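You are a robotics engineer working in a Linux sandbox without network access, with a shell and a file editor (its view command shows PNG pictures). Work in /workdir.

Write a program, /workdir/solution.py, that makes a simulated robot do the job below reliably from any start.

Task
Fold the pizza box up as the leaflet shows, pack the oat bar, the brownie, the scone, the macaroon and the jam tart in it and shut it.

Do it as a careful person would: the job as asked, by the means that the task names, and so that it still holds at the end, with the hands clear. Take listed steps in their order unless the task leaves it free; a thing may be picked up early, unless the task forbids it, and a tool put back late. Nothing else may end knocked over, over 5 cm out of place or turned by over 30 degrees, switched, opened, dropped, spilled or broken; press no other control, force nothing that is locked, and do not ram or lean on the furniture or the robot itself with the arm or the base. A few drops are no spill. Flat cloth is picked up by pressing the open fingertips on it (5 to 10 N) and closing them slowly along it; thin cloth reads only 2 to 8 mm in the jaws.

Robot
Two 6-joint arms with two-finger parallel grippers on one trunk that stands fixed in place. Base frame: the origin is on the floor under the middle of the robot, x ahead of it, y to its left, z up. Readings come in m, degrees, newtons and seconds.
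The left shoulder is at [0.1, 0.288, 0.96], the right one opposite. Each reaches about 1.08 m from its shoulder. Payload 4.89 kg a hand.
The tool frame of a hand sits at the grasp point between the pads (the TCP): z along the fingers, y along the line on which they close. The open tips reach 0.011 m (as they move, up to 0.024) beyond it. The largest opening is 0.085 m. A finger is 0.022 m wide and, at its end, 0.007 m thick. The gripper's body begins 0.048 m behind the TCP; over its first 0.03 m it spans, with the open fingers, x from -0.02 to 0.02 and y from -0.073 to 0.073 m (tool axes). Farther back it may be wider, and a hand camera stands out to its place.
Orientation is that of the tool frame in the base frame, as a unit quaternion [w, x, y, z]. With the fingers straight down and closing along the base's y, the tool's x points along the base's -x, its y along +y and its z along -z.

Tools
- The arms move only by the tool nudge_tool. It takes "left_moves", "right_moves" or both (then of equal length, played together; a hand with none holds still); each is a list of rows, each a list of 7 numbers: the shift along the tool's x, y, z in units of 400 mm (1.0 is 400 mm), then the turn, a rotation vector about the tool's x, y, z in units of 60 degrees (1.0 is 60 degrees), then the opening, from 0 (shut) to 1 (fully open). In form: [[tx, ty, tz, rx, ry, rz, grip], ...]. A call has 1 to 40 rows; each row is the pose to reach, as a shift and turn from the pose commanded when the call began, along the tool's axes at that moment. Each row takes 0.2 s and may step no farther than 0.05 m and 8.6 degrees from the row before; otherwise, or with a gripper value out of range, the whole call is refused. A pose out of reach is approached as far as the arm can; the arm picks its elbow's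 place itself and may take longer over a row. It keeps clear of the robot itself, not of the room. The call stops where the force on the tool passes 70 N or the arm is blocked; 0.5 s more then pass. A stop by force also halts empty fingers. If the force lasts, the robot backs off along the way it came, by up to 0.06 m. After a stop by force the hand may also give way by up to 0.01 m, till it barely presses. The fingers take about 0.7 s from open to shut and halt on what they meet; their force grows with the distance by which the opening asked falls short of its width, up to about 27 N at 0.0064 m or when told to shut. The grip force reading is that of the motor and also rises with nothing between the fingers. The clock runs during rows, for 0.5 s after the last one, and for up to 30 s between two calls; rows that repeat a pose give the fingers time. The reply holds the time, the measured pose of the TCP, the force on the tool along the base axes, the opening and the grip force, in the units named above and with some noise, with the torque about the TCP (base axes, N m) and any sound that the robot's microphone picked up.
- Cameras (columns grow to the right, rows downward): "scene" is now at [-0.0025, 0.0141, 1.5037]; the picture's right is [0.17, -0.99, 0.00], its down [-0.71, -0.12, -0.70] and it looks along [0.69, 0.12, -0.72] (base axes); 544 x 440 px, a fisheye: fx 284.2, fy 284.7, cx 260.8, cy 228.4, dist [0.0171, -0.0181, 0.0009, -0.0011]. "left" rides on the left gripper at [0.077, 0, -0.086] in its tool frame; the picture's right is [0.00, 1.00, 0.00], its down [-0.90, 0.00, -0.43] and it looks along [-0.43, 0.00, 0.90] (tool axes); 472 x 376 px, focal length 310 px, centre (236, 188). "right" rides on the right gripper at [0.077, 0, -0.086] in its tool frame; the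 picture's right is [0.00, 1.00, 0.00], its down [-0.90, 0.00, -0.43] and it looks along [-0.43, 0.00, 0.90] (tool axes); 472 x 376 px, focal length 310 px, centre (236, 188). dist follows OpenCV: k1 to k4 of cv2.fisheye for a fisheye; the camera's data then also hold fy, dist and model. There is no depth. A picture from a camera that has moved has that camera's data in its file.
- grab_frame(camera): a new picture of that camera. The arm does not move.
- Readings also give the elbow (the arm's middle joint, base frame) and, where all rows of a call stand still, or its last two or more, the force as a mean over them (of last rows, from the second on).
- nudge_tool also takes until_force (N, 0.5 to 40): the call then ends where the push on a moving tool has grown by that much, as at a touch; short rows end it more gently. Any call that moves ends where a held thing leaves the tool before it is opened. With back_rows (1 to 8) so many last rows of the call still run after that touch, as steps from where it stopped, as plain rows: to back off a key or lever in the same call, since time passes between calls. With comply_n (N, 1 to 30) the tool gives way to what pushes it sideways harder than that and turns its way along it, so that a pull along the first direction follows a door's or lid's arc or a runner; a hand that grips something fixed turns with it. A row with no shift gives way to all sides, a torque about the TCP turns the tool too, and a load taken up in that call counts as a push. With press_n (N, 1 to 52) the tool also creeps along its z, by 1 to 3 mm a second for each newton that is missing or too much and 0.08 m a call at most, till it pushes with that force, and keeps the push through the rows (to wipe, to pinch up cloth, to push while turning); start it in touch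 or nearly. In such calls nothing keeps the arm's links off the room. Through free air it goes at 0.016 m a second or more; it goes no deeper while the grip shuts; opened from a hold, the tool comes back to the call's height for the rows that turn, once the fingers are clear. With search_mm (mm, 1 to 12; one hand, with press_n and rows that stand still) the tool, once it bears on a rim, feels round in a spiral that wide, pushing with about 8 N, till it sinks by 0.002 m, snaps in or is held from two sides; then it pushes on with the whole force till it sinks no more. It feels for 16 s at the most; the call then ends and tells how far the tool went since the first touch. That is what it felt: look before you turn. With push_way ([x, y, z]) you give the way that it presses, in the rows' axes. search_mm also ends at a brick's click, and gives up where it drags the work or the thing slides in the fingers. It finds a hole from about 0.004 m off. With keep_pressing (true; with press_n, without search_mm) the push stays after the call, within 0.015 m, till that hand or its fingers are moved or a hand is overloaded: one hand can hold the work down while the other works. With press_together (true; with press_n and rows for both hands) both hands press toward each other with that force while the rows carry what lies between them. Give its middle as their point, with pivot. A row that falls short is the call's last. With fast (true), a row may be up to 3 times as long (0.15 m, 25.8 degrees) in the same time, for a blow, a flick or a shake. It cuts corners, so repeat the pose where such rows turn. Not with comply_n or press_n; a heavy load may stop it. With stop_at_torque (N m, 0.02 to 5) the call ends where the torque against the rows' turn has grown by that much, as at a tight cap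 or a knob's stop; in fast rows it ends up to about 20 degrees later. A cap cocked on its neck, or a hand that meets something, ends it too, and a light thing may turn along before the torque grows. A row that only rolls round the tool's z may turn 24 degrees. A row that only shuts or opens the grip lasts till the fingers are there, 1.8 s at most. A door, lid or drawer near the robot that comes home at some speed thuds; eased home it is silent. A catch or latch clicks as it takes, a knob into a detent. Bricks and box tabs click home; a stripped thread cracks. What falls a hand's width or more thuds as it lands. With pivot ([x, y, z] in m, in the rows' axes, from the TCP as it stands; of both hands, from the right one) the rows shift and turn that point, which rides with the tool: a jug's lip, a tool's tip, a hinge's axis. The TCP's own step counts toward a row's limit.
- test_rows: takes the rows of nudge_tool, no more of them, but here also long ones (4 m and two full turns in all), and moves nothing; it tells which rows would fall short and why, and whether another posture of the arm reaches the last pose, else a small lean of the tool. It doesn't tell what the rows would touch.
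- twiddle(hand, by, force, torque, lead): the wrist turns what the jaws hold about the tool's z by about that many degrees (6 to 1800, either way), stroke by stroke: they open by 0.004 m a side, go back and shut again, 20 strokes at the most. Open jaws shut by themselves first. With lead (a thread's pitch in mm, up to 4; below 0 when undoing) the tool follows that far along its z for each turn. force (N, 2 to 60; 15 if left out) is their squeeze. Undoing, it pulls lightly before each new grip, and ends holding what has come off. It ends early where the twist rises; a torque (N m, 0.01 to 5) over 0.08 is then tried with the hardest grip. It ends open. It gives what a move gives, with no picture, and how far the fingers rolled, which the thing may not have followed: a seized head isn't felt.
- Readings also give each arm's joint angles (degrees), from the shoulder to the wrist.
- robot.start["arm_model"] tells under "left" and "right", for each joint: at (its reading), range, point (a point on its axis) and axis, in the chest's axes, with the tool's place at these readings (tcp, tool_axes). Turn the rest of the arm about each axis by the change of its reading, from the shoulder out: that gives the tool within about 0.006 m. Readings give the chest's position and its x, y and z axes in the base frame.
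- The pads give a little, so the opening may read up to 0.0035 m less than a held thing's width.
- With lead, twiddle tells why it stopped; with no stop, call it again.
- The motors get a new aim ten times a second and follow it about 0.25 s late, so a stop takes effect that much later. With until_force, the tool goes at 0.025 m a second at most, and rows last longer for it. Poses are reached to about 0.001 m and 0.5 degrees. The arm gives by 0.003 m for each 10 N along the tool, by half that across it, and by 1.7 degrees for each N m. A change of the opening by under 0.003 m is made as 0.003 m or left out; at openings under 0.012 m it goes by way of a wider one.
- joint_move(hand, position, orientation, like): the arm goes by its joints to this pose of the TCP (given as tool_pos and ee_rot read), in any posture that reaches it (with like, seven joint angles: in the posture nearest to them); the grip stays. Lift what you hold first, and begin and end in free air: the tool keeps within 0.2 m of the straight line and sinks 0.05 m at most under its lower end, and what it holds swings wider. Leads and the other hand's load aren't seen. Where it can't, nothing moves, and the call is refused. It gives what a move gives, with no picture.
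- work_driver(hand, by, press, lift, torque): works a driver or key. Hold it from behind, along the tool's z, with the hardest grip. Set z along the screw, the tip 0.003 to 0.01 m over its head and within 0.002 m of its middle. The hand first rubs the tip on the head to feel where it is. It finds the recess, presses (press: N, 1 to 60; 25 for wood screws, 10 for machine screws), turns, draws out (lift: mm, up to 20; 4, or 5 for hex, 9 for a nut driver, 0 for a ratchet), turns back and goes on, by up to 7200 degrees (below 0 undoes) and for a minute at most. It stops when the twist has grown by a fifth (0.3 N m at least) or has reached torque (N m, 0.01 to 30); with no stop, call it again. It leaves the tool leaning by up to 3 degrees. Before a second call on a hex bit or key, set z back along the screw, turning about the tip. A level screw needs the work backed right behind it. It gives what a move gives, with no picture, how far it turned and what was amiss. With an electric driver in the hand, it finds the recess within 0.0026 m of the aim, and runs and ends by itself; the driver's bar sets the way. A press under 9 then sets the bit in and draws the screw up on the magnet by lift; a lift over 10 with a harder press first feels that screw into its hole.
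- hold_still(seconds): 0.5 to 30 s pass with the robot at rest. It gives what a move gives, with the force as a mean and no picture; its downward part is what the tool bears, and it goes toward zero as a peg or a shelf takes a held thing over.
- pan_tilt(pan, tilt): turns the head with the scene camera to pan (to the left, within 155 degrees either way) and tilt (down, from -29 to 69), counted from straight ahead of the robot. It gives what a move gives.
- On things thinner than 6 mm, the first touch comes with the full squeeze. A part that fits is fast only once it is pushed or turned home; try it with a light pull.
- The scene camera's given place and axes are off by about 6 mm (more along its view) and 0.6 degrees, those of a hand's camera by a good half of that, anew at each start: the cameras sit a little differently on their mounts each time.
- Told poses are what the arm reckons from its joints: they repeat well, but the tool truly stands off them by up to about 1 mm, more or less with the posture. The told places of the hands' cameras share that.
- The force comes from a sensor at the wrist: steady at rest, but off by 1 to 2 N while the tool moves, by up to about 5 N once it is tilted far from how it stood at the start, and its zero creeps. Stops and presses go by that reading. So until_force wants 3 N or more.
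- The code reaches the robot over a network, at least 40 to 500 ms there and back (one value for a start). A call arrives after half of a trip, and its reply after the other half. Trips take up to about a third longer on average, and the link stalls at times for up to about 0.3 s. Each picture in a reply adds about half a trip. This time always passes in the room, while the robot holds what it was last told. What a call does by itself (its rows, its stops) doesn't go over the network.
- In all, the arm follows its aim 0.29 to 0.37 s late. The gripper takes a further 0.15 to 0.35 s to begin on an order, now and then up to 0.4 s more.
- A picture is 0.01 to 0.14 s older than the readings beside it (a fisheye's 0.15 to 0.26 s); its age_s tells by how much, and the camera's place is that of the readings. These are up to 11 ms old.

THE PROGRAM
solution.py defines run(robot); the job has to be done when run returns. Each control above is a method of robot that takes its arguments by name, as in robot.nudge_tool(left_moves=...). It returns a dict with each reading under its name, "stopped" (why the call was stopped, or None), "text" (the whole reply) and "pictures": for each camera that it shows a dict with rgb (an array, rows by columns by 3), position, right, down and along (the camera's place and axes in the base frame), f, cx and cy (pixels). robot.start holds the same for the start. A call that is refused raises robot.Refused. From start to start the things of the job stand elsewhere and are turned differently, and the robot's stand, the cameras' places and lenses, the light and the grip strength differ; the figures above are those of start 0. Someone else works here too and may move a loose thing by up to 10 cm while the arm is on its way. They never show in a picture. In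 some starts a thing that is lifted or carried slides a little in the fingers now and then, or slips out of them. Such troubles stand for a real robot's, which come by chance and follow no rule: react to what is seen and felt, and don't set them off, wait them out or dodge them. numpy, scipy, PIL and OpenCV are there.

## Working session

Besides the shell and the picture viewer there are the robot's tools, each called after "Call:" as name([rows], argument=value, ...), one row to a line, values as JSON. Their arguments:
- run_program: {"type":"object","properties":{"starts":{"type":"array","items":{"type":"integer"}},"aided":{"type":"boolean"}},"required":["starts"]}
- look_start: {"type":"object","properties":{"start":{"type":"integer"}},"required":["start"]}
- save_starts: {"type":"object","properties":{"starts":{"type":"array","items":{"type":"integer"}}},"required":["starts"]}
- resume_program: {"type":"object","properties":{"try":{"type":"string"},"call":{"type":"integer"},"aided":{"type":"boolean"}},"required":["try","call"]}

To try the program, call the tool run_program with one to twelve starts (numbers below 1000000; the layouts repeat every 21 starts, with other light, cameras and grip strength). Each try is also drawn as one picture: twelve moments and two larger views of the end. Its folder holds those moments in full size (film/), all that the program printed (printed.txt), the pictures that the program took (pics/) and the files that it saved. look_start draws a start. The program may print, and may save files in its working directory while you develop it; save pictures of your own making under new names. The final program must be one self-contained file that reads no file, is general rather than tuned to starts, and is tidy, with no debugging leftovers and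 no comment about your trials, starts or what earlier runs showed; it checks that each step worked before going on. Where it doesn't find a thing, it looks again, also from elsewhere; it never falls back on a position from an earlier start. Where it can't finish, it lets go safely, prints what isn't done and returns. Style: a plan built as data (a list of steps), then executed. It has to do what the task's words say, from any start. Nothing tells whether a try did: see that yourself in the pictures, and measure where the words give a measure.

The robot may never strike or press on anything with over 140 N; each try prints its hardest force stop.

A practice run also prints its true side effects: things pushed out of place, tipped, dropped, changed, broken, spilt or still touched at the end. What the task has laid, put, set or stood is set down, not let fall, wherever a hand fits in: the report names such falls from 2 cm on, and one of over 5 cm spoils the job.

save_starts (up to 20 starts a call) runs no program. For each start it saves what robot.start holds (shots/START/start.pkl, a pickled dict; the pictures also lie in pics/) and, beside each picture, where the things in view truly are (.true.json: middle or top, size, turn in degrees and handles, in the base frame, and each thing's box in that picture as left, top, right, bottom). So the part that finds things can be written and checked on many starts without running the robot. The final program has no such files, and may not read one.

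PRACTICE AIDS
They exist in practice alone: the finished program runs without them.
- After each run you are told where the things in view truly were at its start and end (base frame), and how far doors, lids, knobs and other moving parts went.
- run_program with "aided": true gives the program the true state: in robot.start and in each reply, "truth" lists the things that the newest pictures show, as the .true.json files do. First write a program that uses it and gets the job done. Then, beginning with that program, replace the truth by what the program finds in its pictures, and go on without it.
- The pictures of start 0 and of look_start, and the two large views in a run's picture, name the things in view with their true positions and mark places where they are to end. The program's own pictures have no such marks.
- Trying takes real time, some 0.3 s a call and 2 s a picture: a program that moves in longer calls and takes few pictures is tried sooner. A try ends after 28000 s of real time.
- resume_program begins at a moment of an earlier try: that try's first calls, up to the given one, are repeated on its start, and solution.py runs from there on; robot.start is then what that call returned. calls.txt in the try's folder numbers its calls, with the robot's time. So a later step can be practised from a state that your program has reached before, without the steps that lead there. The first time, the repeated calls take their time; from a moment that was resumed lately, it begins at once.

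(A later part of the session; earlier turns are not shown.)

```bash
cd /workdir; ls -la . src tools; cat build.sh; wc -l src/*.py; cat src/a_core.py
```

```text
.:
total 132
drwxr-xr-x 10 agent agent  4096 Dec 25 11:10 .
drwxr-xr-x 22 root  root   4096 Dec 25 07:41 ..
drwxr-xr-x  2 agent agent  4096 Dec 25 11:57 __pycache__
-rwxr-xr-x  1 agent agent   179 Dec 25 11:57 build.sh
drwxr-xr-x  2 agent agent  4096 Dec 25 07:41 pics
drwxr-xr-x 33 agent agent  4096 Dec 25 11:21 runs
drwxr-xr-x 42 agent agent  4096 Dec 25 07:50 shots
-rw-r--r--  1 agent agent 87910 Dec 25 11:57 solution.py
drwxr-xr-x  2 agent agent  4096 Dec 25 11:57 src
drwxr-xr-x  3 agent agent  4096 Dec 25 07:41 start0
drwxr-xr-x  2 agent agent  4096 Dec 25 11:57 tools
drwxr-xr-x  2 agent agent  4096 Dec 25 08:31 view

src:
total 116
drwxr-xr-x  2 agent agent  4096 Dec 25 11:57 .
drwxr-xr-x 10 agent agent  4096 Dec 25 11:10 ..
-rw-r--r--  1 agent agent 11046 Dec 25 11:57 a_core.py
-rw-r--r--  1 agent agent  4747 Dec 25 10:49 b_model.py
-rw-r--r--  1 agent agent 15252 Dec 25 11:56 b_sight.py
-rw-r--r--  1 agent agent 22229 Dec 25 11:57 c_motion.py
-rw-r--r--  1 agent agent 13712 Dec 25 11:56 d_fold.py
-rw-r--r--  1 agent agent  3404 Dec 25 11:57 dev.py
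-rw-r--r--  1 agent agent  9697 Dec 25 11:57 e_lid.py
-rw-r--r--  1 agent agent   583 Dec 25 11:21 exp.py
-rw-r--r--  1 agent agent  4520 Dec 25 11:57 f_pack.py
-rw-r--r--  1 agent agent  3303 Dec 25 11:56 g_plan.py

tools:
total 64
drwxr-xr-x  2 agent agent 4096 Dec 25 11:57 .
drwxr-xr-x 10 agent agent 4096 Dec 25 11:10 ..
-rw-r--r--  1 agent agent 2747 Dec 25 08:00 base.py
-rw-r--r--  1 agent agent 1150 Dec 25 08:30 cam.py
-rw-r--r--  1 agent agent 1071 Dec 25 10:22 e1.py
-rw-r--r--  1 agent agent 3609 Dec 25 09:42 kin.py
-rw-r--r--  1 agent agent 9590 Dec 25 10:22 lib.py
-rw-r--r--  1 agent agent  655 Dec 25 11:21 m1.py
-rw-r--r--  1 agent agent 3476 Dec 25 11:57 m2.py
-rw-r--r--  1 agent agent 2028 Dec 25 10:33 mock.py
-rw-r--r--  1 agent agent  739 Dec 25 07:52 mont.py
-rw-r--r--  1 agent agent 1235 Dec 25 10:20 ortho1.py
-rw-r--r--  1 agent agent  505 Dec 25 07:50 sum.py
-rw-r--r--  1 agent agent 2006 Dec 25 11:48 v1.py
#!/bin/sh
cd /workdir/src; cat a_core.py b_model.py b_sight.py c_motion.py d_fold.py e_lid.py f_pack.py g_plan.py dev.py $1 > ../solution.py; python3 -m py_compile ../solution.py
  292 src/a_core.py
  109 src/b_model.py
  304 src/b_sight.py
  447 src/c_motion.py
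  271 src/d_fold.py
   54 src/dev.py
  190 src/e_lid.py
    9 src/exp.py
  103 src/f_pack.py
   73 src/g_plan.py
 1852 total
import functools
import itertools
import math
from typing import NamedTuple

import cv2
import numpy as np
from scipy.spatial.transform import Rotation

X, Y, Z = np.eye(3)
HANDS = ("left", "right")
OTHER = {"left": "right", "right": "left"}
TABLE_HEIGHT = 0.74     # of a usual table; the first guess for looking and feeling


class Failed(Exception):
    """A step did not do what it should."""


class Slipped(Failed):
    """What was carried has left the fingers."""


# ---------------------------------------------------------------- geometry

def unit(v):
    v = np.asarray(v, float)
    return v / math.sqrt(v @ v)


def cross(a, b):
    return np.array([a[1] * b[2] - a[2] * b[1], a[2] * b[0] - a[0] * b[2], a[0] * b[1] - a[1] * b[0]])


def level(v):
    return unit([v[0], v[1], 0.0])


def turn(axis, degrees):
    return cv2.Rodrigues(unit(axis) * math.radians(degrees))[0]


def swing(u, w, degrees):
    """The pair u, w turned so that u goes toward w."""
    c, s = math.cos(math.radians(degrees)), math.sin(math.radians(degrees))
    return u * c + w * s, w * c - u * s


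def axes(z, x):
    """Tool axes with the fingers along z and the camera as near to the side x as can be."""
    z = unit(z)
    x = unit(x - z * (x @ z))
    return np.stack([x, cross(z, x), z], 1)


def leaning(toward, degrees):
    """Direction of the fingers when the wrist leans from the upright toward a side."""
    return -swing(Z, toward, degrees)[0]


def degrees_between(A, B):
    return math.degrees(Rotation.from_matrix(A.T @ B).magnitude())


class Pose(NamedTuple):
    p: np.ndarray
    R: np.ndarray
    grip: float = 0.0

    def shifted(self, by):
        return Pose(self.p + by, self.R, self.grip)

    def opened(self, grip):
        return Pose(self.p, self.R, grip)


class Block(NamedTuple):
    centre: np.ndarray
    R: np.ndarray
    half: np.ndarray
    rounding: float = 0.0


# ---------------------------------------------------------------- the arms' shape

SHOULDER = {"left": np.array([0.06, 0.42, 0.96]), "right": np.array([0.06, -0.42, 0.96])}
MIRROR = {"left": -1.0, "right": 1.0}
UPPER_ARM, FOREARM, STROKE = 0.425, 0.392, 0.085
ROLL_LIMIT = 168
FINGER_BALLS = 8


def tip_depth(grip):
    return 0.024 - 0.013 * grip ** 2.6


def tip_corners(R, grip=0.0):
    """Corners of the fingertips, seen from the TCP."""
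    inner = STROKE / 2 * grip
    ys = (-inner - 0.007, -inner, inner, inner + 0.007)
    return np.array([[x, y, tip_depth(grip)] for x in (-0.011, 0.011) for y in ys]) @ R.T


def tip_reach(R, way, grip=0.0):
    return float((tip_corners(R, grip) @ way).max())


def arm_joints(hand, p, z):
    """Places of the arm's joints and the wrist's axis for a tool at p along z; None if out of reach."""
    s = MIRROR[hand]
    flange = p - 0.242 * z
    out = flange - SHOULDER[hand]
    spread = math.hypot(out[0], out[1])
    if spread < 0.22:
        return None
    ahead, side = swing(X, Y, math.degrees(math.atan2(out[1], out[0]) - s * math.asin(0.134 / spread)))
    axis = cross(z, side)
    if axis @ axis < 0.1:
        return None
    axis = unit(axis)
    wrist = flange - 0.1 * axis
    forearm_end = wrist - s * 0.127 * side
    far, high = (forearm_end - SHOULDER[hand]) @ ahead, forearm_end[2] - SHOULDER[hand][2]
    bend = (far * far + high * high - UPPER_ARM ** 2 - FOREARM ** 2) / (2 * UPPER_ARM * FOREARM)
    if not -0.9 < bend < 0.965:
        return None
    pitch = math.atan2(far, high) - math.atan2(FOREARM * math.sqrt(1 - bend * bend), UPPER_ARM + FOREARM * bend)
    shoulder = SHOULDER[hand] + s * 0.138 * side
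    elbow = shoulder + UPPER_ARM * (math.sin(pitch) * ahead + math.cos(pitch) * Z)
    return np.array([shoulder, elbow, elbow - s * 0.131 * side, forearm_end, wrist, flange]), axis


def roll_of(hand, pose):
    """Angle of the last joint; None if the pose is out of reach."""
    arm = arm_joints(hand, pose.p, pose.R[:, 2])
    if arm is None:
        return None
    x, z = pose.R[:, 0], pose.R[:, 2]
    return math.degrees(math.atan2(x @ cross(arm[1], z), -x @ arm[1]))


def rolled_pose(hand, p, z, roll, grip):
    arm = arm_joints(hand, p, z)
    return arm and Pose(p, axes(z, swing(-arm[1], cross(arm[1], z), roll)[0]), grip)


def hand_balls(grip):
    """Balls (x, y, z, radius) that cover the gripper, in tool axes; the fingers' ends come first."""
    w, t = STROKE / 2 * grip, tip_depth(grip)
    fingers, links = [], []
    for s in (-1, 1):
        knuckle = np.array([0, s * (w + 0.017), t - 0.051])
        crank = np.array([0, s * (0.055 + 0.007 * grip), -0.064 - 0.024 * grip])
        fingers += [(x, s * (w + 0.0035), t - 0.004, 0.005) for x in (-0.007, 0.007)]
        fingers += [(0, s * (w + 0.005), t - 0.016, 0.011), (0, s * (w + 0.008), t - 0.033, 0.012)]
        links += [(*knuckle, 0.018), (*((knuckle + crank) / 2 + s * 0.004 * Y), 0.016), (*crank, 0.014),
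                  (0, s * 0.022, -0.083, 0.026)]
    body = [(0, 0, -0.068, 0.028), (0.077, 0, -0.086, 0.021), (0.052, 0, -0.1, 0.013), (-0.042, 0, -0.088, 0.025)]
    body += [(0, 0, z, 0.041) for z in (-0.115, -0.15, -0.185, -0.22)]
    return np.array(fingers + links + body)


def link_balls():
    """Each ball of the arm as a mix of its joints' places, and the balls' radii."""
    mix, radii, joint = [], [], np.eye(6)
    for k, (count, radius) in enumerate(((7, 0.06), (2, 0.062), (9, 0.045), (4, 0.045), (3, 0.045))):
        mix += [joint[k] * (1 - t) + joint[k + 1] * t for t in np.linspace(0, 1, count)]
        radii += [radius] * count
    return np.array(mix + [1.2 * joint[4] - 0.2 * joint[5]]), np.array(radii + [0.043])


LINK_MIX, LINK_RADII = link_balls()


def balls(hand, pose):
    """Balls that cover the gripper and the arm; None if the pose is out of reach."""
    arm = arm_joints(hand, pose.p, pose.R[:, 2])
    if arm is None:
        return None
    gripper = hand_balls(pose.grip)
    gripper[:, :3] = pose.p + gripper[:, :3] @ pose.R.T
    return np.vstack([gripper, np.c_[LINK_MIX @ arm[0], LINK_RADII]])


def ball_gap(A, B):
    square = (A[:, :3] ** 2).sum(1)[:, None] + (B[:, :3] ** 2).sum(1) - 2 * A[:, :3] @ B[:, :3].T
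    return float((np.sqrt(np.maximum(square, 0)) - A[:, 3:] - B[:, 3]).min())


def block_gap(A, blocks):
    if not blocks:
        return 1.0
    centre, R, half, rounding = (np.array(part) for part in zip(*blocks))
    out = np.abs((A[None, :, :3] - centre[:, None]) @ R) - half[:, None]
    distance = np.linalg.norm(np.maximum(out, 0), axis=2) + np.minimum(out.max(2), 0)
    return float((distance - rounding[:, None] - A[:, 3]).min())


# ---------------------------------------------------------------- driving the robot

class Rig:
    """Turns poses in the base frame into the robot's relative rows and keeps the last readings."""

    def __init__(self, robot):
        self.robot = robot
        self.reading = robot.start
        self.aim = {hand: self.measured(hand, min(1.0, self.width(hand) / STROKE)) for hand in HANDS}
        self.trail = {hand: [] for hand in HANDS}
        self.clicks = 0

    def measured(self, hand, grip=0.0):
        w, x, y, z = self.reading[hand + "_ee_rot"]
        return Pose(self.place(hand), Rotation.from_quat([x, y, z, w]).as_matrix(), grip)

    def place(self, hand):
        return np.array(self.reading[hand + "_tool_pos"], float)

    def force(self, hand):
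        return np.array(self.reading[hand + "_force"], float)

    def width(self, hand):
        return self.reading[hand + "_gripper_width"]

    def tip_height(self, hand):
        now = self.measured(hand)
        return now.p[2] - tip_reach(now.R, -Z, self.aim[hand].grip)

    def settle(self, hand):
        """In free air: take over the measured pose if stops or presses have shifted the commanded one."""
        aim = self.aim[hand]
        now = self.measured(hand, aim.grip)
        if np.linalg.norm(now.p - aim.p) > 0.0012 or degrees_between(now.R, aim.R) > 0.7:
            self.aim[hand] = now

    def take(self, reply):
        self.reading = reply
        self.clicks += sum(line.count("click") for line in reply["text"].splitlines() if line.startswith("heard"))

    def move(self, hand, poses, step=0.04, dwell=0, carrying=False, **options):
        """Go through the poses in straight lines. Returns whether a touch that was asked for ended it."""
        rows, last = [], self.aim[hand]
        for pose in poses:
            twist = Rotation.from_matrix(last.R.T @ pose.R).as_rotvec()
            count = max(1, math.ceil(np.linalg.norm(pose.p - last.p) / step - 1e-6),
                        math.ceil(math.degrees(np.linalg.norm(twist)) / 8.2))
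            rows += [Pose(last.p + (pose.p - last.p) * t, last.R @ cv2.Rodrigues(twist * t)[0], pose.grip)
                     for t in np.arange(1, count + 1) / count]
            last = pose
        rows += [last] * dwell
        for first in range(0, len(rows), 40):
            part, origin = rows[first:first + 40], self.aim[hand]
            moves = [[*(origin.R.T @ (p - origin.p) / 0.4).tolist(),
                      *(Rotation.from_matrix(origin.R.T @ R).as_rotvec(degrees=True) / 60).tolist(), float(grip)]
                     for p, R, grip in part]
            self.take(self.robot.nudge_tool(**{hand + "_moves": moves}, **options))
            why = self.reading["stopped"]
            if not why:
                self.aim[hand] = part[-1]
                self.trail[hand] += part
                continue
            reached = min(range(len(part)), key=lambda k: np.linalg.norm(part[k].p - self.place(hand)))
            self.aim[hand] = now = self.measured(hand, part[reached].grip)
            self.trail[hand] += part[:reached]
            if "left the tool" in why:
                if carrying:
                    raise Slipped("it slipped out of the fingers")
                return self.move(hand, rows[first + reached:], step, **options)
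            if "until_force" in options and "limit" not in why:
                self.aim[hand] = Pose(now.p, part[-1].R, now.grip)
                return True
            raise Failed(f"the {hand} hand was stopped: {why}")
        return False

    def shift(self, hand, by, **options):
        return self.move(hand, [self.aim[hand].shifted(by)], **options)

    def grip(self, hand, opening, **options):
        self.move(hand, [self.aim[hand].opened(opening)], **options)

    def press(self, hand, newtons, rows=8, **options):
        push_way = (self.aim[hand].R.T @ -Z).tolist()
        self.move(hand, [self.aim[hand]] * rows, press_n=newtons, push_way=push_way, **options)

    def wait(self, seconds):
        self.take(self.robot.hold_still(seconds=seconds))

    def back_out(self, hand, height):
        """Go back along the way the hand came until it is at this height."""
        if self.aim[hand].p[2] < height:
            way = list(itertools.takewhile(lambda pose: pose.p[2] < height, reversed(self.trail[hand])))
            self.move(hand, way[:120], step=0.02)
            self.shift(hand, max(height - self.aim[hand].p[2], 0) * Z, step=0.02)
```

```bash
cd /workdir; cat src/b_model.py src/b_sight.py
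```

```text
# ---------------------------------------------------------------- the carton

CARD = 0.003


class Panel(NamedTuple):
    parent: str
    crease: tuple      # middle of the crease on the flat blank
    outward: tuple
    outline: tuple     # corners as (along the crease, away from it)

    @property
    def length(self):
        return max(out for _, out in self.outline)


def both_ends(*half):
    return tuple(half) + tuple((-along, out) for along, out in reversed(half))


def carton_panels():
    """The blank: x leads away from the robot, y toward the front wall. Along a crease is outward turned left."""
    panels = {
        "base": Panel("", (0, -0.0965), (0, 1), both_ends((0.0915, 0), (0.0915, 0.193))),
        "front wall": Panel("base", (0, 0.0965), (0, 1), both_ends((0.0925, 0), (0.0925, 0.05))),
        "wall top": Panel("front wall", (0, 0.1465), (0, 1), both_ends((0.088, 0), (0.088, 0.007))),
        "inner wall": Panel("wall top", (0, 0.1535), (0, 1), both_ends((0.088, 0), (0.085, 0.047))),
        "back wall": Panel("base", (0, -0.0965), (0, -1), both_ends((0.0925, 0), (0.0925, 0.05))),
        "lid": Panel("back wall", (0, -0.1465), (0, -1), both_ends((0.087, 0), (0.087, 0.183))),
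        "flap": Panel("lid", (0, -0.3295), (0, -1), both_ends((0.081, 0), (0.069, 0.041))),
    }
    wing = ((-0.083, 0), (-0.068, 0.04), (0.04, 0.04), (0.066, 0.027), (0.079, 0.014), (0.085, 0))
    for name, s in (("near", -1), ("far", 1)):
        side = f"{name} side"
        panels[side] = Panel("base", (s * 0.0915, 0), (s, 0), both_ends((0.093, 0), (0.093, 0.05)))
        panels[f"{name} wing"] = Panel("lid", (s * 0.087, -0.238), (s, 0), tuple((s * a, b) for a, b in wing))
        for end, e, length in (("front", 1, 0.059), ("back", -1, 0.056)):
            ear = ((-0.0225, 0), (-0.0225, length), (0.0125, length), (0.0225, length - 0.019), (0.0225, 0))
            panels[f"{name} {end} ear"] = Panel(side, (s * 0.117, e * 0.093), (0, e),
                                                tuple((-s * e * a, b) for a, b in ear))
    return panels


PANELS = carton_panels()


class Carton:
    """Where the carton lies and how far each crease is folded."""

    def __init__(self, centre, yaw, angles=None):
        self.centre, self.yaw = np.array(centre, float), yaw
        self.angles = {**dict.fromkeys(PANELS, 0.0), **(angles or {})}
        self.x, self.y = swing(X, Y, yaw)
        self.frames = {}

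    def at(self, x, y, z=0.0):
        return self.centre + x * self.x + y * self.y + z * Z

    def folded(self, angles):
        return Carton(self.centre, self.yaw, {**self.angles, **angles})

    def placed(self, centre, yaw):
        return Carton(centre, yaw, self.angles)

    def frame(self, name):
        """Rotation and shift that take points of the flat blank to where this panel has them."""
        if not name:
            return np.stack([self.x, self.y, Z], 1), self.at(0, 0, CARD / 2)
        if name not in self.frames:
            panel = PANELS[name]
            R, t = self.frame(panel.parent)
            fold = turn(cross((*panel.outward, 0), Z), self.angles[name])
            pivot = np.array([*panel.crease, 0])
            self.frames[name] = R @ fold, t + R @ (pivot - fold @ pivot)
        return self.frames[name]

    def crease(self, name, along=0.0):
        """A point on a crease, the way its panel points while unfolded, and the way it folds."""
        panel = PANELS[name]
        R, t = self.frame(panel.parent)
        out, inner = R @ (*panel.outward, 0), R[:, 2]
        return t + R @ (*panel.crease, 0) + along * cross(inner, out), out, inner

    def plate(self, name):
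        """The middle of a panel's crease and its axes: along the crease, away from it, to its inner face."""
        point, out, inner = self.crease(name)
        away, face = swing(out, inner, self.angles[name])
        return point, cross(inner, out), away, face

    def corners(self, name):
        point, along, away, _ = self.plate(name)
        return point + np.array(PANELS[name].outline) @ [along, away]

    def blocks(self, without=()):
        """The panels that stand off the table."""
        found = []
        for name, panel in PANELS.items():
            point, along, away, face = self.plate(name)
            middle = point + away * panel.length / 2
            if name not in without and middle[2] > self.centre[2] + CARD:
                half = (max(abs(a) for a, _ in panel.outline), panel.length / 2, CARD / 2)
                found.append(Block(middle, np.stack([along, away, face], 1), np.array(half)))
        return found


def with_children(name):
    return [name] + [n for child, panel in PANELS.items() if panel.parent == name for n in with_children(child)]



# ---------------------------------------------------------------- pictures

class View:
    """A picture, its camera, and the balls of the arms that may hide things from it."""

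    def __init__(self, name, picture, arms, mount):
        self.name, self.lens, self.arms = name, picture, arms
        self.shape = np.array(picture["rgb"].shape[:2])
        self.mount(mount)

    def rgb(self):
        return cv2.GaussianBlur(np.asarray(self.lens["rgb"], np.float32), (0, 0), 0.6)

    def mount(self, error):
        """Correct the camera's told place by a shift and a turn in its own axes."""
        told = np.stack([self.lens[key] for key in ("right", "down", "along")], 1)
        self.place = self.lens["position"] + told @ error[:3]
        self.R = told @ cv2.Rodrigues(np.array(error[3:]))[0]

    def pixels(self, points):
        seen, lens = (points - self.place) @ self.R, self.lens
        if lens.get("model") == "fisheye":
            aside = np.hypot(seen[..., 0], seen[..., 1]) + 1e-9
            angle = np.arctan2(aside, seen[..., 2])
            scale = angle * np.polyval([*lens["dist"][::-1], 1], angle ** 2) / aside
        else:
            scale = 1 / np.maximum(seen[..., 2], 1e-3)
        return seen[..., :2] * scale[..., None] * [lens["f"], lens.get("fy", lens["f"])] + [lens["cx"], lens["cy"]]

    def at(self, pixels):
        flat = pixels.reshape(len(pixels), -1, 2).astype(np.float32)
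        return cv2.remap(self.rgb, flat, None, cv2.INTER_LINEAR).reshape(*pixels.shape[:-1], 3)

    def sees(self, points):
        pixels = self.pixels(points)
        inside = ((pixels > 3) & (pixels < self.shape[::-1] - 4)).all(-1)
        return inside & in_sight(self.place, self.R[:, 2], points, self.arms)


def in_sight(eye, along, points, arms):
    """Whether points lie ahead of an eye with no ball of the arms in between."""
    rays = (points - eye).astype(np.float32)
    length = np.linalg.norm(rays, axis=-1)
    rays /= length[..., None]
    free = rays @ along > 0.55
    for *centre, radius in arms:
        to = centre - eye
        if to @ to > (radius + 0.02) ** 2:
            ahead = rays @ to
            free &= (ahead < math.sqrt(to @ to - (radius * 1.1) ** 2)) | (ahead > length)
    return free


def grid(centre, x, half, pitch):
    """Points of a level raster: rows run along x, columns to its left."""
    rows, columns = (np.arange(-round(h / pitch), round(h / pitch) + 1) * pitch for h in half)
    return centre + rows[:, None, None] * x + columns[None, :, None] * cross(Z, x)


def tint(rgb):
    """How much more red than green and green than blue a colour has, whatever its brightness."""
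    return -np.diff(np.log(rgb + 8), axis=-1)


def stencil(polygons, shape):
    mask = np.zeros(shape, np.uint8)
    for polygon in polygons:
        cv2.fillConvexPoly(mask, cv2.convexHull(np.round(np.clip(polygon, -3e3, 3e3) * 16).astype(np.int32)), 1, shift=4)
    return mask


def grown(mask, cells):
    size = 2 * abs(cells) + 1
    change = cv2.dilate if cells > 0 else cv2.erode
    return change(mask.astype(np.uint8), cv2.getStructuringElement(cv2.MORPH_ELLIPSE, (size, size))) > 0


def shadows(carton, eye):
    """Each panel as it covers the table when seen from the eye."""
    return [eye + (c - eye) * ((carton.centre[2] - eye[2]) / (c[:, 2:] - eye[2])) for c in map(carton.corners, PANELS)]


def covered(carton, eye, points):
    """The cells of a raster that the carton covers."""
    steps = np.stack([points[0, 1] - points[0, 0], points[1, 0] - points[0, 0]], 1)
    return stencil([(c - points[0, 0]) @ steps / (steps[:, 0] @ steps[:, 0]) for c in shadows(carton, eye)], points.shape[:2])


# ---------------------------------------------------------------- finding the carton

def search_carton(view, guess, reach, turns):
    """The place within reach of a guess where the carton's outline covers card and has none around it, with a score."""
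    pitch = 0.005
    points = grid(guess.centre, X, (reach + 0.43, reach + 0.43), pitch)
    rgb, seen = view.at(view.pixels(points)), view.sees(points)
    brightness = np.percentile(rgb[seen][:, 1], 85) if seen.any() else 1.0
    card = (np.clip((rgb[..., 1] - rgb[..., 2]) / brightness, 0, 0.3) - 0.13) * seen
    patch, best = grid(guess.centre, X, (0.43, 0.43), pitch), (-1.0, guess)
    for yaw in guess.yaw + turns:
        inside = covered(guess.placed(guess.centre, yaw), view.place, patch) > 0
        ring = grown(inside, 6) & ~inside
        weights = inside / inside.sum() - ring / ring.sum()
        scores = cv2.matchTemplate(card.astype(np.float32), weights.astype(np.float32), cv2.TM_CCORR)
        row, column = np.unravel_index(scores.argmax(), scores.shape)
        if scores[row, column] > best[0]:
            best = (scores[row, column], guess.placed(points[row + len(patch) // 2, column + len(patch) // 2], yaw))
    return best


def outline_marks():
    """Points along the panels' edges: panel, place (along, away) and the edge's direction."""
    marks = []
    for k, panel in enumerate(PANELS.values()):
        corners = np.array(panel.outline)
        for a, b in zip(corners, np.roll(corners, -1, 0)):
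            length = np.linalg.norm(b - a)
            count = int(length / 0.006)
            marks += [(k, *(a + (b - a) * t / count), *(b - a) / length) for t in range(1, count)]
    return np.array(marks)


MARKS = outline_marks()


def mark_places(carton, marks):
    """Each mark's place, the direction of its edge and the normal of its panel."""
    point, along, away, face = np.array([carton.plate(name) for name in PANELS])[marks[:, 0].astype(int)].transpose(1, 0, 2)
    return point + marks[:, 1:2] * along + marks[:, 2:3] * away, marks[:, 3:4] * along + marks[:, 4:5] * away, face


def contour(carton, view):
    """The marks on the carton's contour in a view, which face of the card shows there, and the contour's normals."""
    faces = [[carton.corners(name) + s * CARD / 2 * carton.plate(name)[3] for s in (-1, 1)] for name in PANELS]
    mask = stencil([2 * view.pixels(np.vstack(both)) for both in faces], 2 * view.shape)
    points, edge, face = mark_places(carton, MARKS)
    pixels = view.pixels(points)
    normals = (view.pixels(points + 0.001 * edge) - pixels) @ [[0, 1], [-1, 0]]
    normals /= np.linalg.norm(normals, axis=1)[:, None] + 1e-9
    thickness = view.pixels(points + CARD / 2 * face) - pixels
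    found = []
    for normal in (normals, -normals):
        side = np.sign((thickness * normal).sum(1))
        probes = (pixels + side[:, None] * thickness)[:, None] + normal[:, None] * np.array([-4, 1.2, 3, 6])[:, None]
        filled = cv2.remap(mask, 2 * probes.astype(np.float32), None, cv2.INTER_NEAREST)
        found.append(np.c_[MARKS, side, normal][(filled == [1, 0, 0, 0]).all(1) & view.sees(points)])
    return np.vstack(found)


def contour_pixels(carton, view, marks):
    points, _, face = mark_places(carton, marks)
    return view.pixels(points + marks[:, 5:6] * face * CARD / 2)


def card_edges(view, pixels, normals, reach):
    """How far along each normal the card gives way to the table; nan where it doesn't."""
    steps = np.arange(-reach - 2.5, reach + 3, 0.5)
    rgb = view.at(pixels[:, None] + steps[:, None] * normals[:, None])
    brown = rgb[..., 0] - rgb[..., 2]
    hue = tint(rgb).sum(-1)
    inner, outer = np.s_[:, :-10], np.s_[:, 10:]
    likely = (hue[inner] - hue[outer] > 0.25) & (rgb[..., 2][outer] > 1.15 * rgb[..., 2][inner])
    fall = (brown[:, 3:-7] - brown[:, 7:-3]) / (brown[inner] + 10)
    best = (fall * likely * (1 - 0.3 * np.abs(steps[5:-5]) / reach)).argmax(1)
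    rows = np.arange(len(pixels))
    window = brown[rows[:, None], best[:, None] + np.arange(11)]
    share = np.clip((window - window[:, -1:]) / np.maximum(window[:, :1] - window[:, -1:], 1), 0, 1)
    return np.where(likely[rows, best] & (fall[rows, best] > 0.15), steps[best] + 0.5 * share.sum(1) - 0.25, np.nan)


def fit_carton(carton, views, play, mounts=None, height_play=1e-6):
    """Fit the carton's contour to the views. play tells how far panels may be off, in degrees. If mounts are
    given, they are fitted too. Returns the carton and, for each view, the marks it should show and which it does."""
    names, cameras = list(play), sorted({view.name for view in views}) if mounts else []
    spread = [0.02, 0.02, height_play, 3.0, *play.values()]
    for camera in cameras:
        spread += [0.006] * 3 + [0.008] * 3 if camera == "scene" else [0.003] * 3 + [0.005] * 3
    spread = np.array(spread)

    def model(state):
        values = state * spread
        for view in views if mounts else ():
            mounts[view.name] = values[4 + len(names):].reshape(-1, 6)[cameras.index(view.name)]
            view.mount(mounts[view.name])
        bent = {name: carton.angles[name] + change for name, change in zip(names, values[4:])}
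        return Carton(carton.centre + values[:3], carton.yaw + values[3], {**carton.angles, **bent})

    state = np.zeros(len(spread))
    for reach in (28, 16, 10, 6, 4, 3):
        now, matches = model(state), []
        for view in views:
            marks = contour(now, view)
            if len(marks):
                pixels = contour_pixels(now, view, marks)
                offsets = card_edges(view, pixels, marks[:, 6:], min(reach, 6) if view.name == "scene" else reach)
                matches.append((view, marks, (pixels * marks[:, 6:]).sum(1) + offsets))
        if not matches:
            return carton, []

        def misses(state):
            now = model(state)
            return np.concatenate([(contour_pixels(now, view, marks) * marks[:, 6:]).sum(1) - target
                                   for view, marks, target in matches])

        miss = misses(state)
        slopes = np.stack([(misses(state + 0.01 * e) - miss) / 0.01 for e in np.eye(len(state))], 1)
        found, change = np.isfinite(miss), np.zeros(len(state))
        for scale in np.geomspace(reach, reach / 5, 6):
            weights = 0.5 / (1 + ((miss[found] + slopes[found] @ change) / scale) ** 2) ** 2
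            weighted = slopes[found].T * weights
            change = -np.linalg.solve(weighted @ slopes[found] + np.eye(len(state)), weighted @ miss[found] + state)
        state = state + change
    good = np.split(np.abs(np.nan_to_num(misses(state), nan=9)) < 1.5, np.cumsum([len(m[1]) for m in matches]))
    return model(state), [(view, marks, hits) for (view, marks, _), hits in zip(matches, good)]


# ---------------------------------------------------------------- finding the table and the board

class Table(NamedTuple):
    """The table top: its front edge's right end, the level direction away from that edge, its length and depth."""
    corner: np.ndarray
    inward: np.ndarray
    length: float
    depth: float

    @property
    def R(self):
        return np.stack([self.inward, cross(Z, self.inward), Z], 1)

    def local(self, points):
        return (points - self.corner) @ self.R

    def block(self, low, high):
        low, high = np.array(low), np.array(high)
        return Block(self.corner + self.R @ (low + high) / 2, self.R, (high - low) / 2)


def bare_table(view, carton, points):
    """The cells of a raster that look like the table around the carton."""
    rgb, seen = view.at(view.pixels(points)), view.sees(points)
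    card = covered(carton, view.place, points)
    around = rgb[grown(card, 10) & ~grown(card, 3) & seen]
    around = around[around[:, 2] >= np.median(around[:, 2])]
    colour = np.median(around, 0)
    off = np.abs(tint(cv2.blur(rgb, (3, 3))) - tint(colour))
    return grown(grown(seen & (off < [0.065, 0.11]).all(-1) & (rgb[..., 1] > 0.62 * colour[1]), -1), 1), card, seen


def find_table(view, carton):
    pitch = 0.004
    points = grid(carton.centre, carton.x, (0.6, 0.9), pitch)
    bare, card, seen = bare_table(view, carton, points)
    rim = points[1:][bare[1:] & ~bare[:-1] & (grown(seen, -3) & ~grown(card, 3))[1:]] - carton.centre
    best = (0, None)
    for yaw in np.arange(-45, 45, 0.5):
        depth = rim @ swing(carton.x, carton.y, yaw)[0]
        counts = np.convolve(np.histogram(depth, np.arange(-0.4, 0.0, pitch))[0], np.ones(3), "same")
        if counts.max() > best[0]:
            best = (counts.max(), rim[np.abs(depth + 0.4 - (counts.argmax() + 0.5) * pitch) < 0.01])
    if best[0] < 0.15 / pitch:
        raise Failed("the table's edge was not found")
    middle = best[1].mean(0)
    inward = unit(cross(np.linalg.svd(best[1] - middle, full_matrices=False)[2][0], Z))
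    inward *= -np.sign(inward @ middle)
    front = Table(carton.centre + middle - inward * pitch / 2, inward, 0.0, 0.0)
    strip = grid(front.corner, inward, (0.016, 0.9), pitch)
    cells = np.rint((strip - points[0, 0]) @ np.stack([carton.x, carton.y], 1) / pitch).astype(int)
    cells = tuple(np.clip(cells[..., k], 0, bare.shape[k] - 1) for k in (0, 1))
    edge = (bare[cells][-1] & ~bare[cells][0]) | card[cells].any(0)
    edge = np.flatnonzero(np.convolve(edge, np.ones(7), "same") == 7)
    hidden = np.r_[~grown(seen, -3)[cells].all(0)[:edge.min() - 4][::-1][:40], False].argmin()
    right, left = (np.array([edge.min() - 3 - hidden, edge.max() + 3]) - strip.shape[1] // 2) * pitch
    depth, along, _ = front.local(points[bare]).T
    far = np.percentile(depth[(along > left - 0.2) & (along < left)], 99.5)
    return Table(front.corner + right * front.R[:, 1], inward, left - right, far)


def find_leaflet(view, carton, table):
    """The block behind the blank in which the leaflet stands, wide enough for all that hides the wall there."""
    along = np.arange(0.05, table.length - 0.05, 0.005)
    behind = table.corner + np.array([[(table.depth + d, a, 0) for a in along] for d in np.arange(0.02, 0.1, 0.01)]) @ table.R.T
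    pink = tint(view.at(view.pixels(behind))) @ [1, -1]
    other = np.median(pink, 0) < np.median(pink[:, -30:]) - 0.06
    other = along[np.convolve(other | ~view.sees(behind).all(0), np.ones(9), "same") > 7]
    foot = max(table.local(carton.corners(name))[:, 0].max() for name in PANELS)
    return table.block((foot, other.min(initial=table.length / 2) - 0.02, 0), (table.depth, other.max(initial=0.1) + 0.02, 0.32))


def find_board(view, carton, table):
    """The block that the serving board and the pastries on it take up."""
    pitch = 0.004
    points = grid(table.corner + table.R @ (table.depth / 2, table.length / 2, 0) + 0.008 * Z, table.inward,
                  (table.depth / 2 - 0.005, table.length / 2 - 0.005), pitch)
    rgb = view.at(view.pixels(points))
    bare, card, seen = bare_table(view, carton, points)
    colour = np.median(rgb[bare], 0)
    wood = seen & ~grown(card, 2) & (rgb[..., 2] < 0.55 * colour[2]) & (tint(rgb)[..., 0] > tint(colour)[0] + 0.15)
    count, labels, stats, _ = cv2.connectedComponentsWithStats(grown(grown(grown(wood, 2), -5), 3).astype(np.uint8))
    if count < 2 or stats[1:, 4].max() * pitch ** 2 < 0.02:
        raise Failed("the serving board was not found")
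    centre, size, yaw = cv2.minAreaRect(points[labels == 1 + stats[1:, 4].argmax()][:, :2].astype(np.float32))
    return Block(np.array([*centre, table.corner[2] + 0.018]), turn(Z, yaw), np.array([*size, 0.036]) / 2 + pitch / 2)
```

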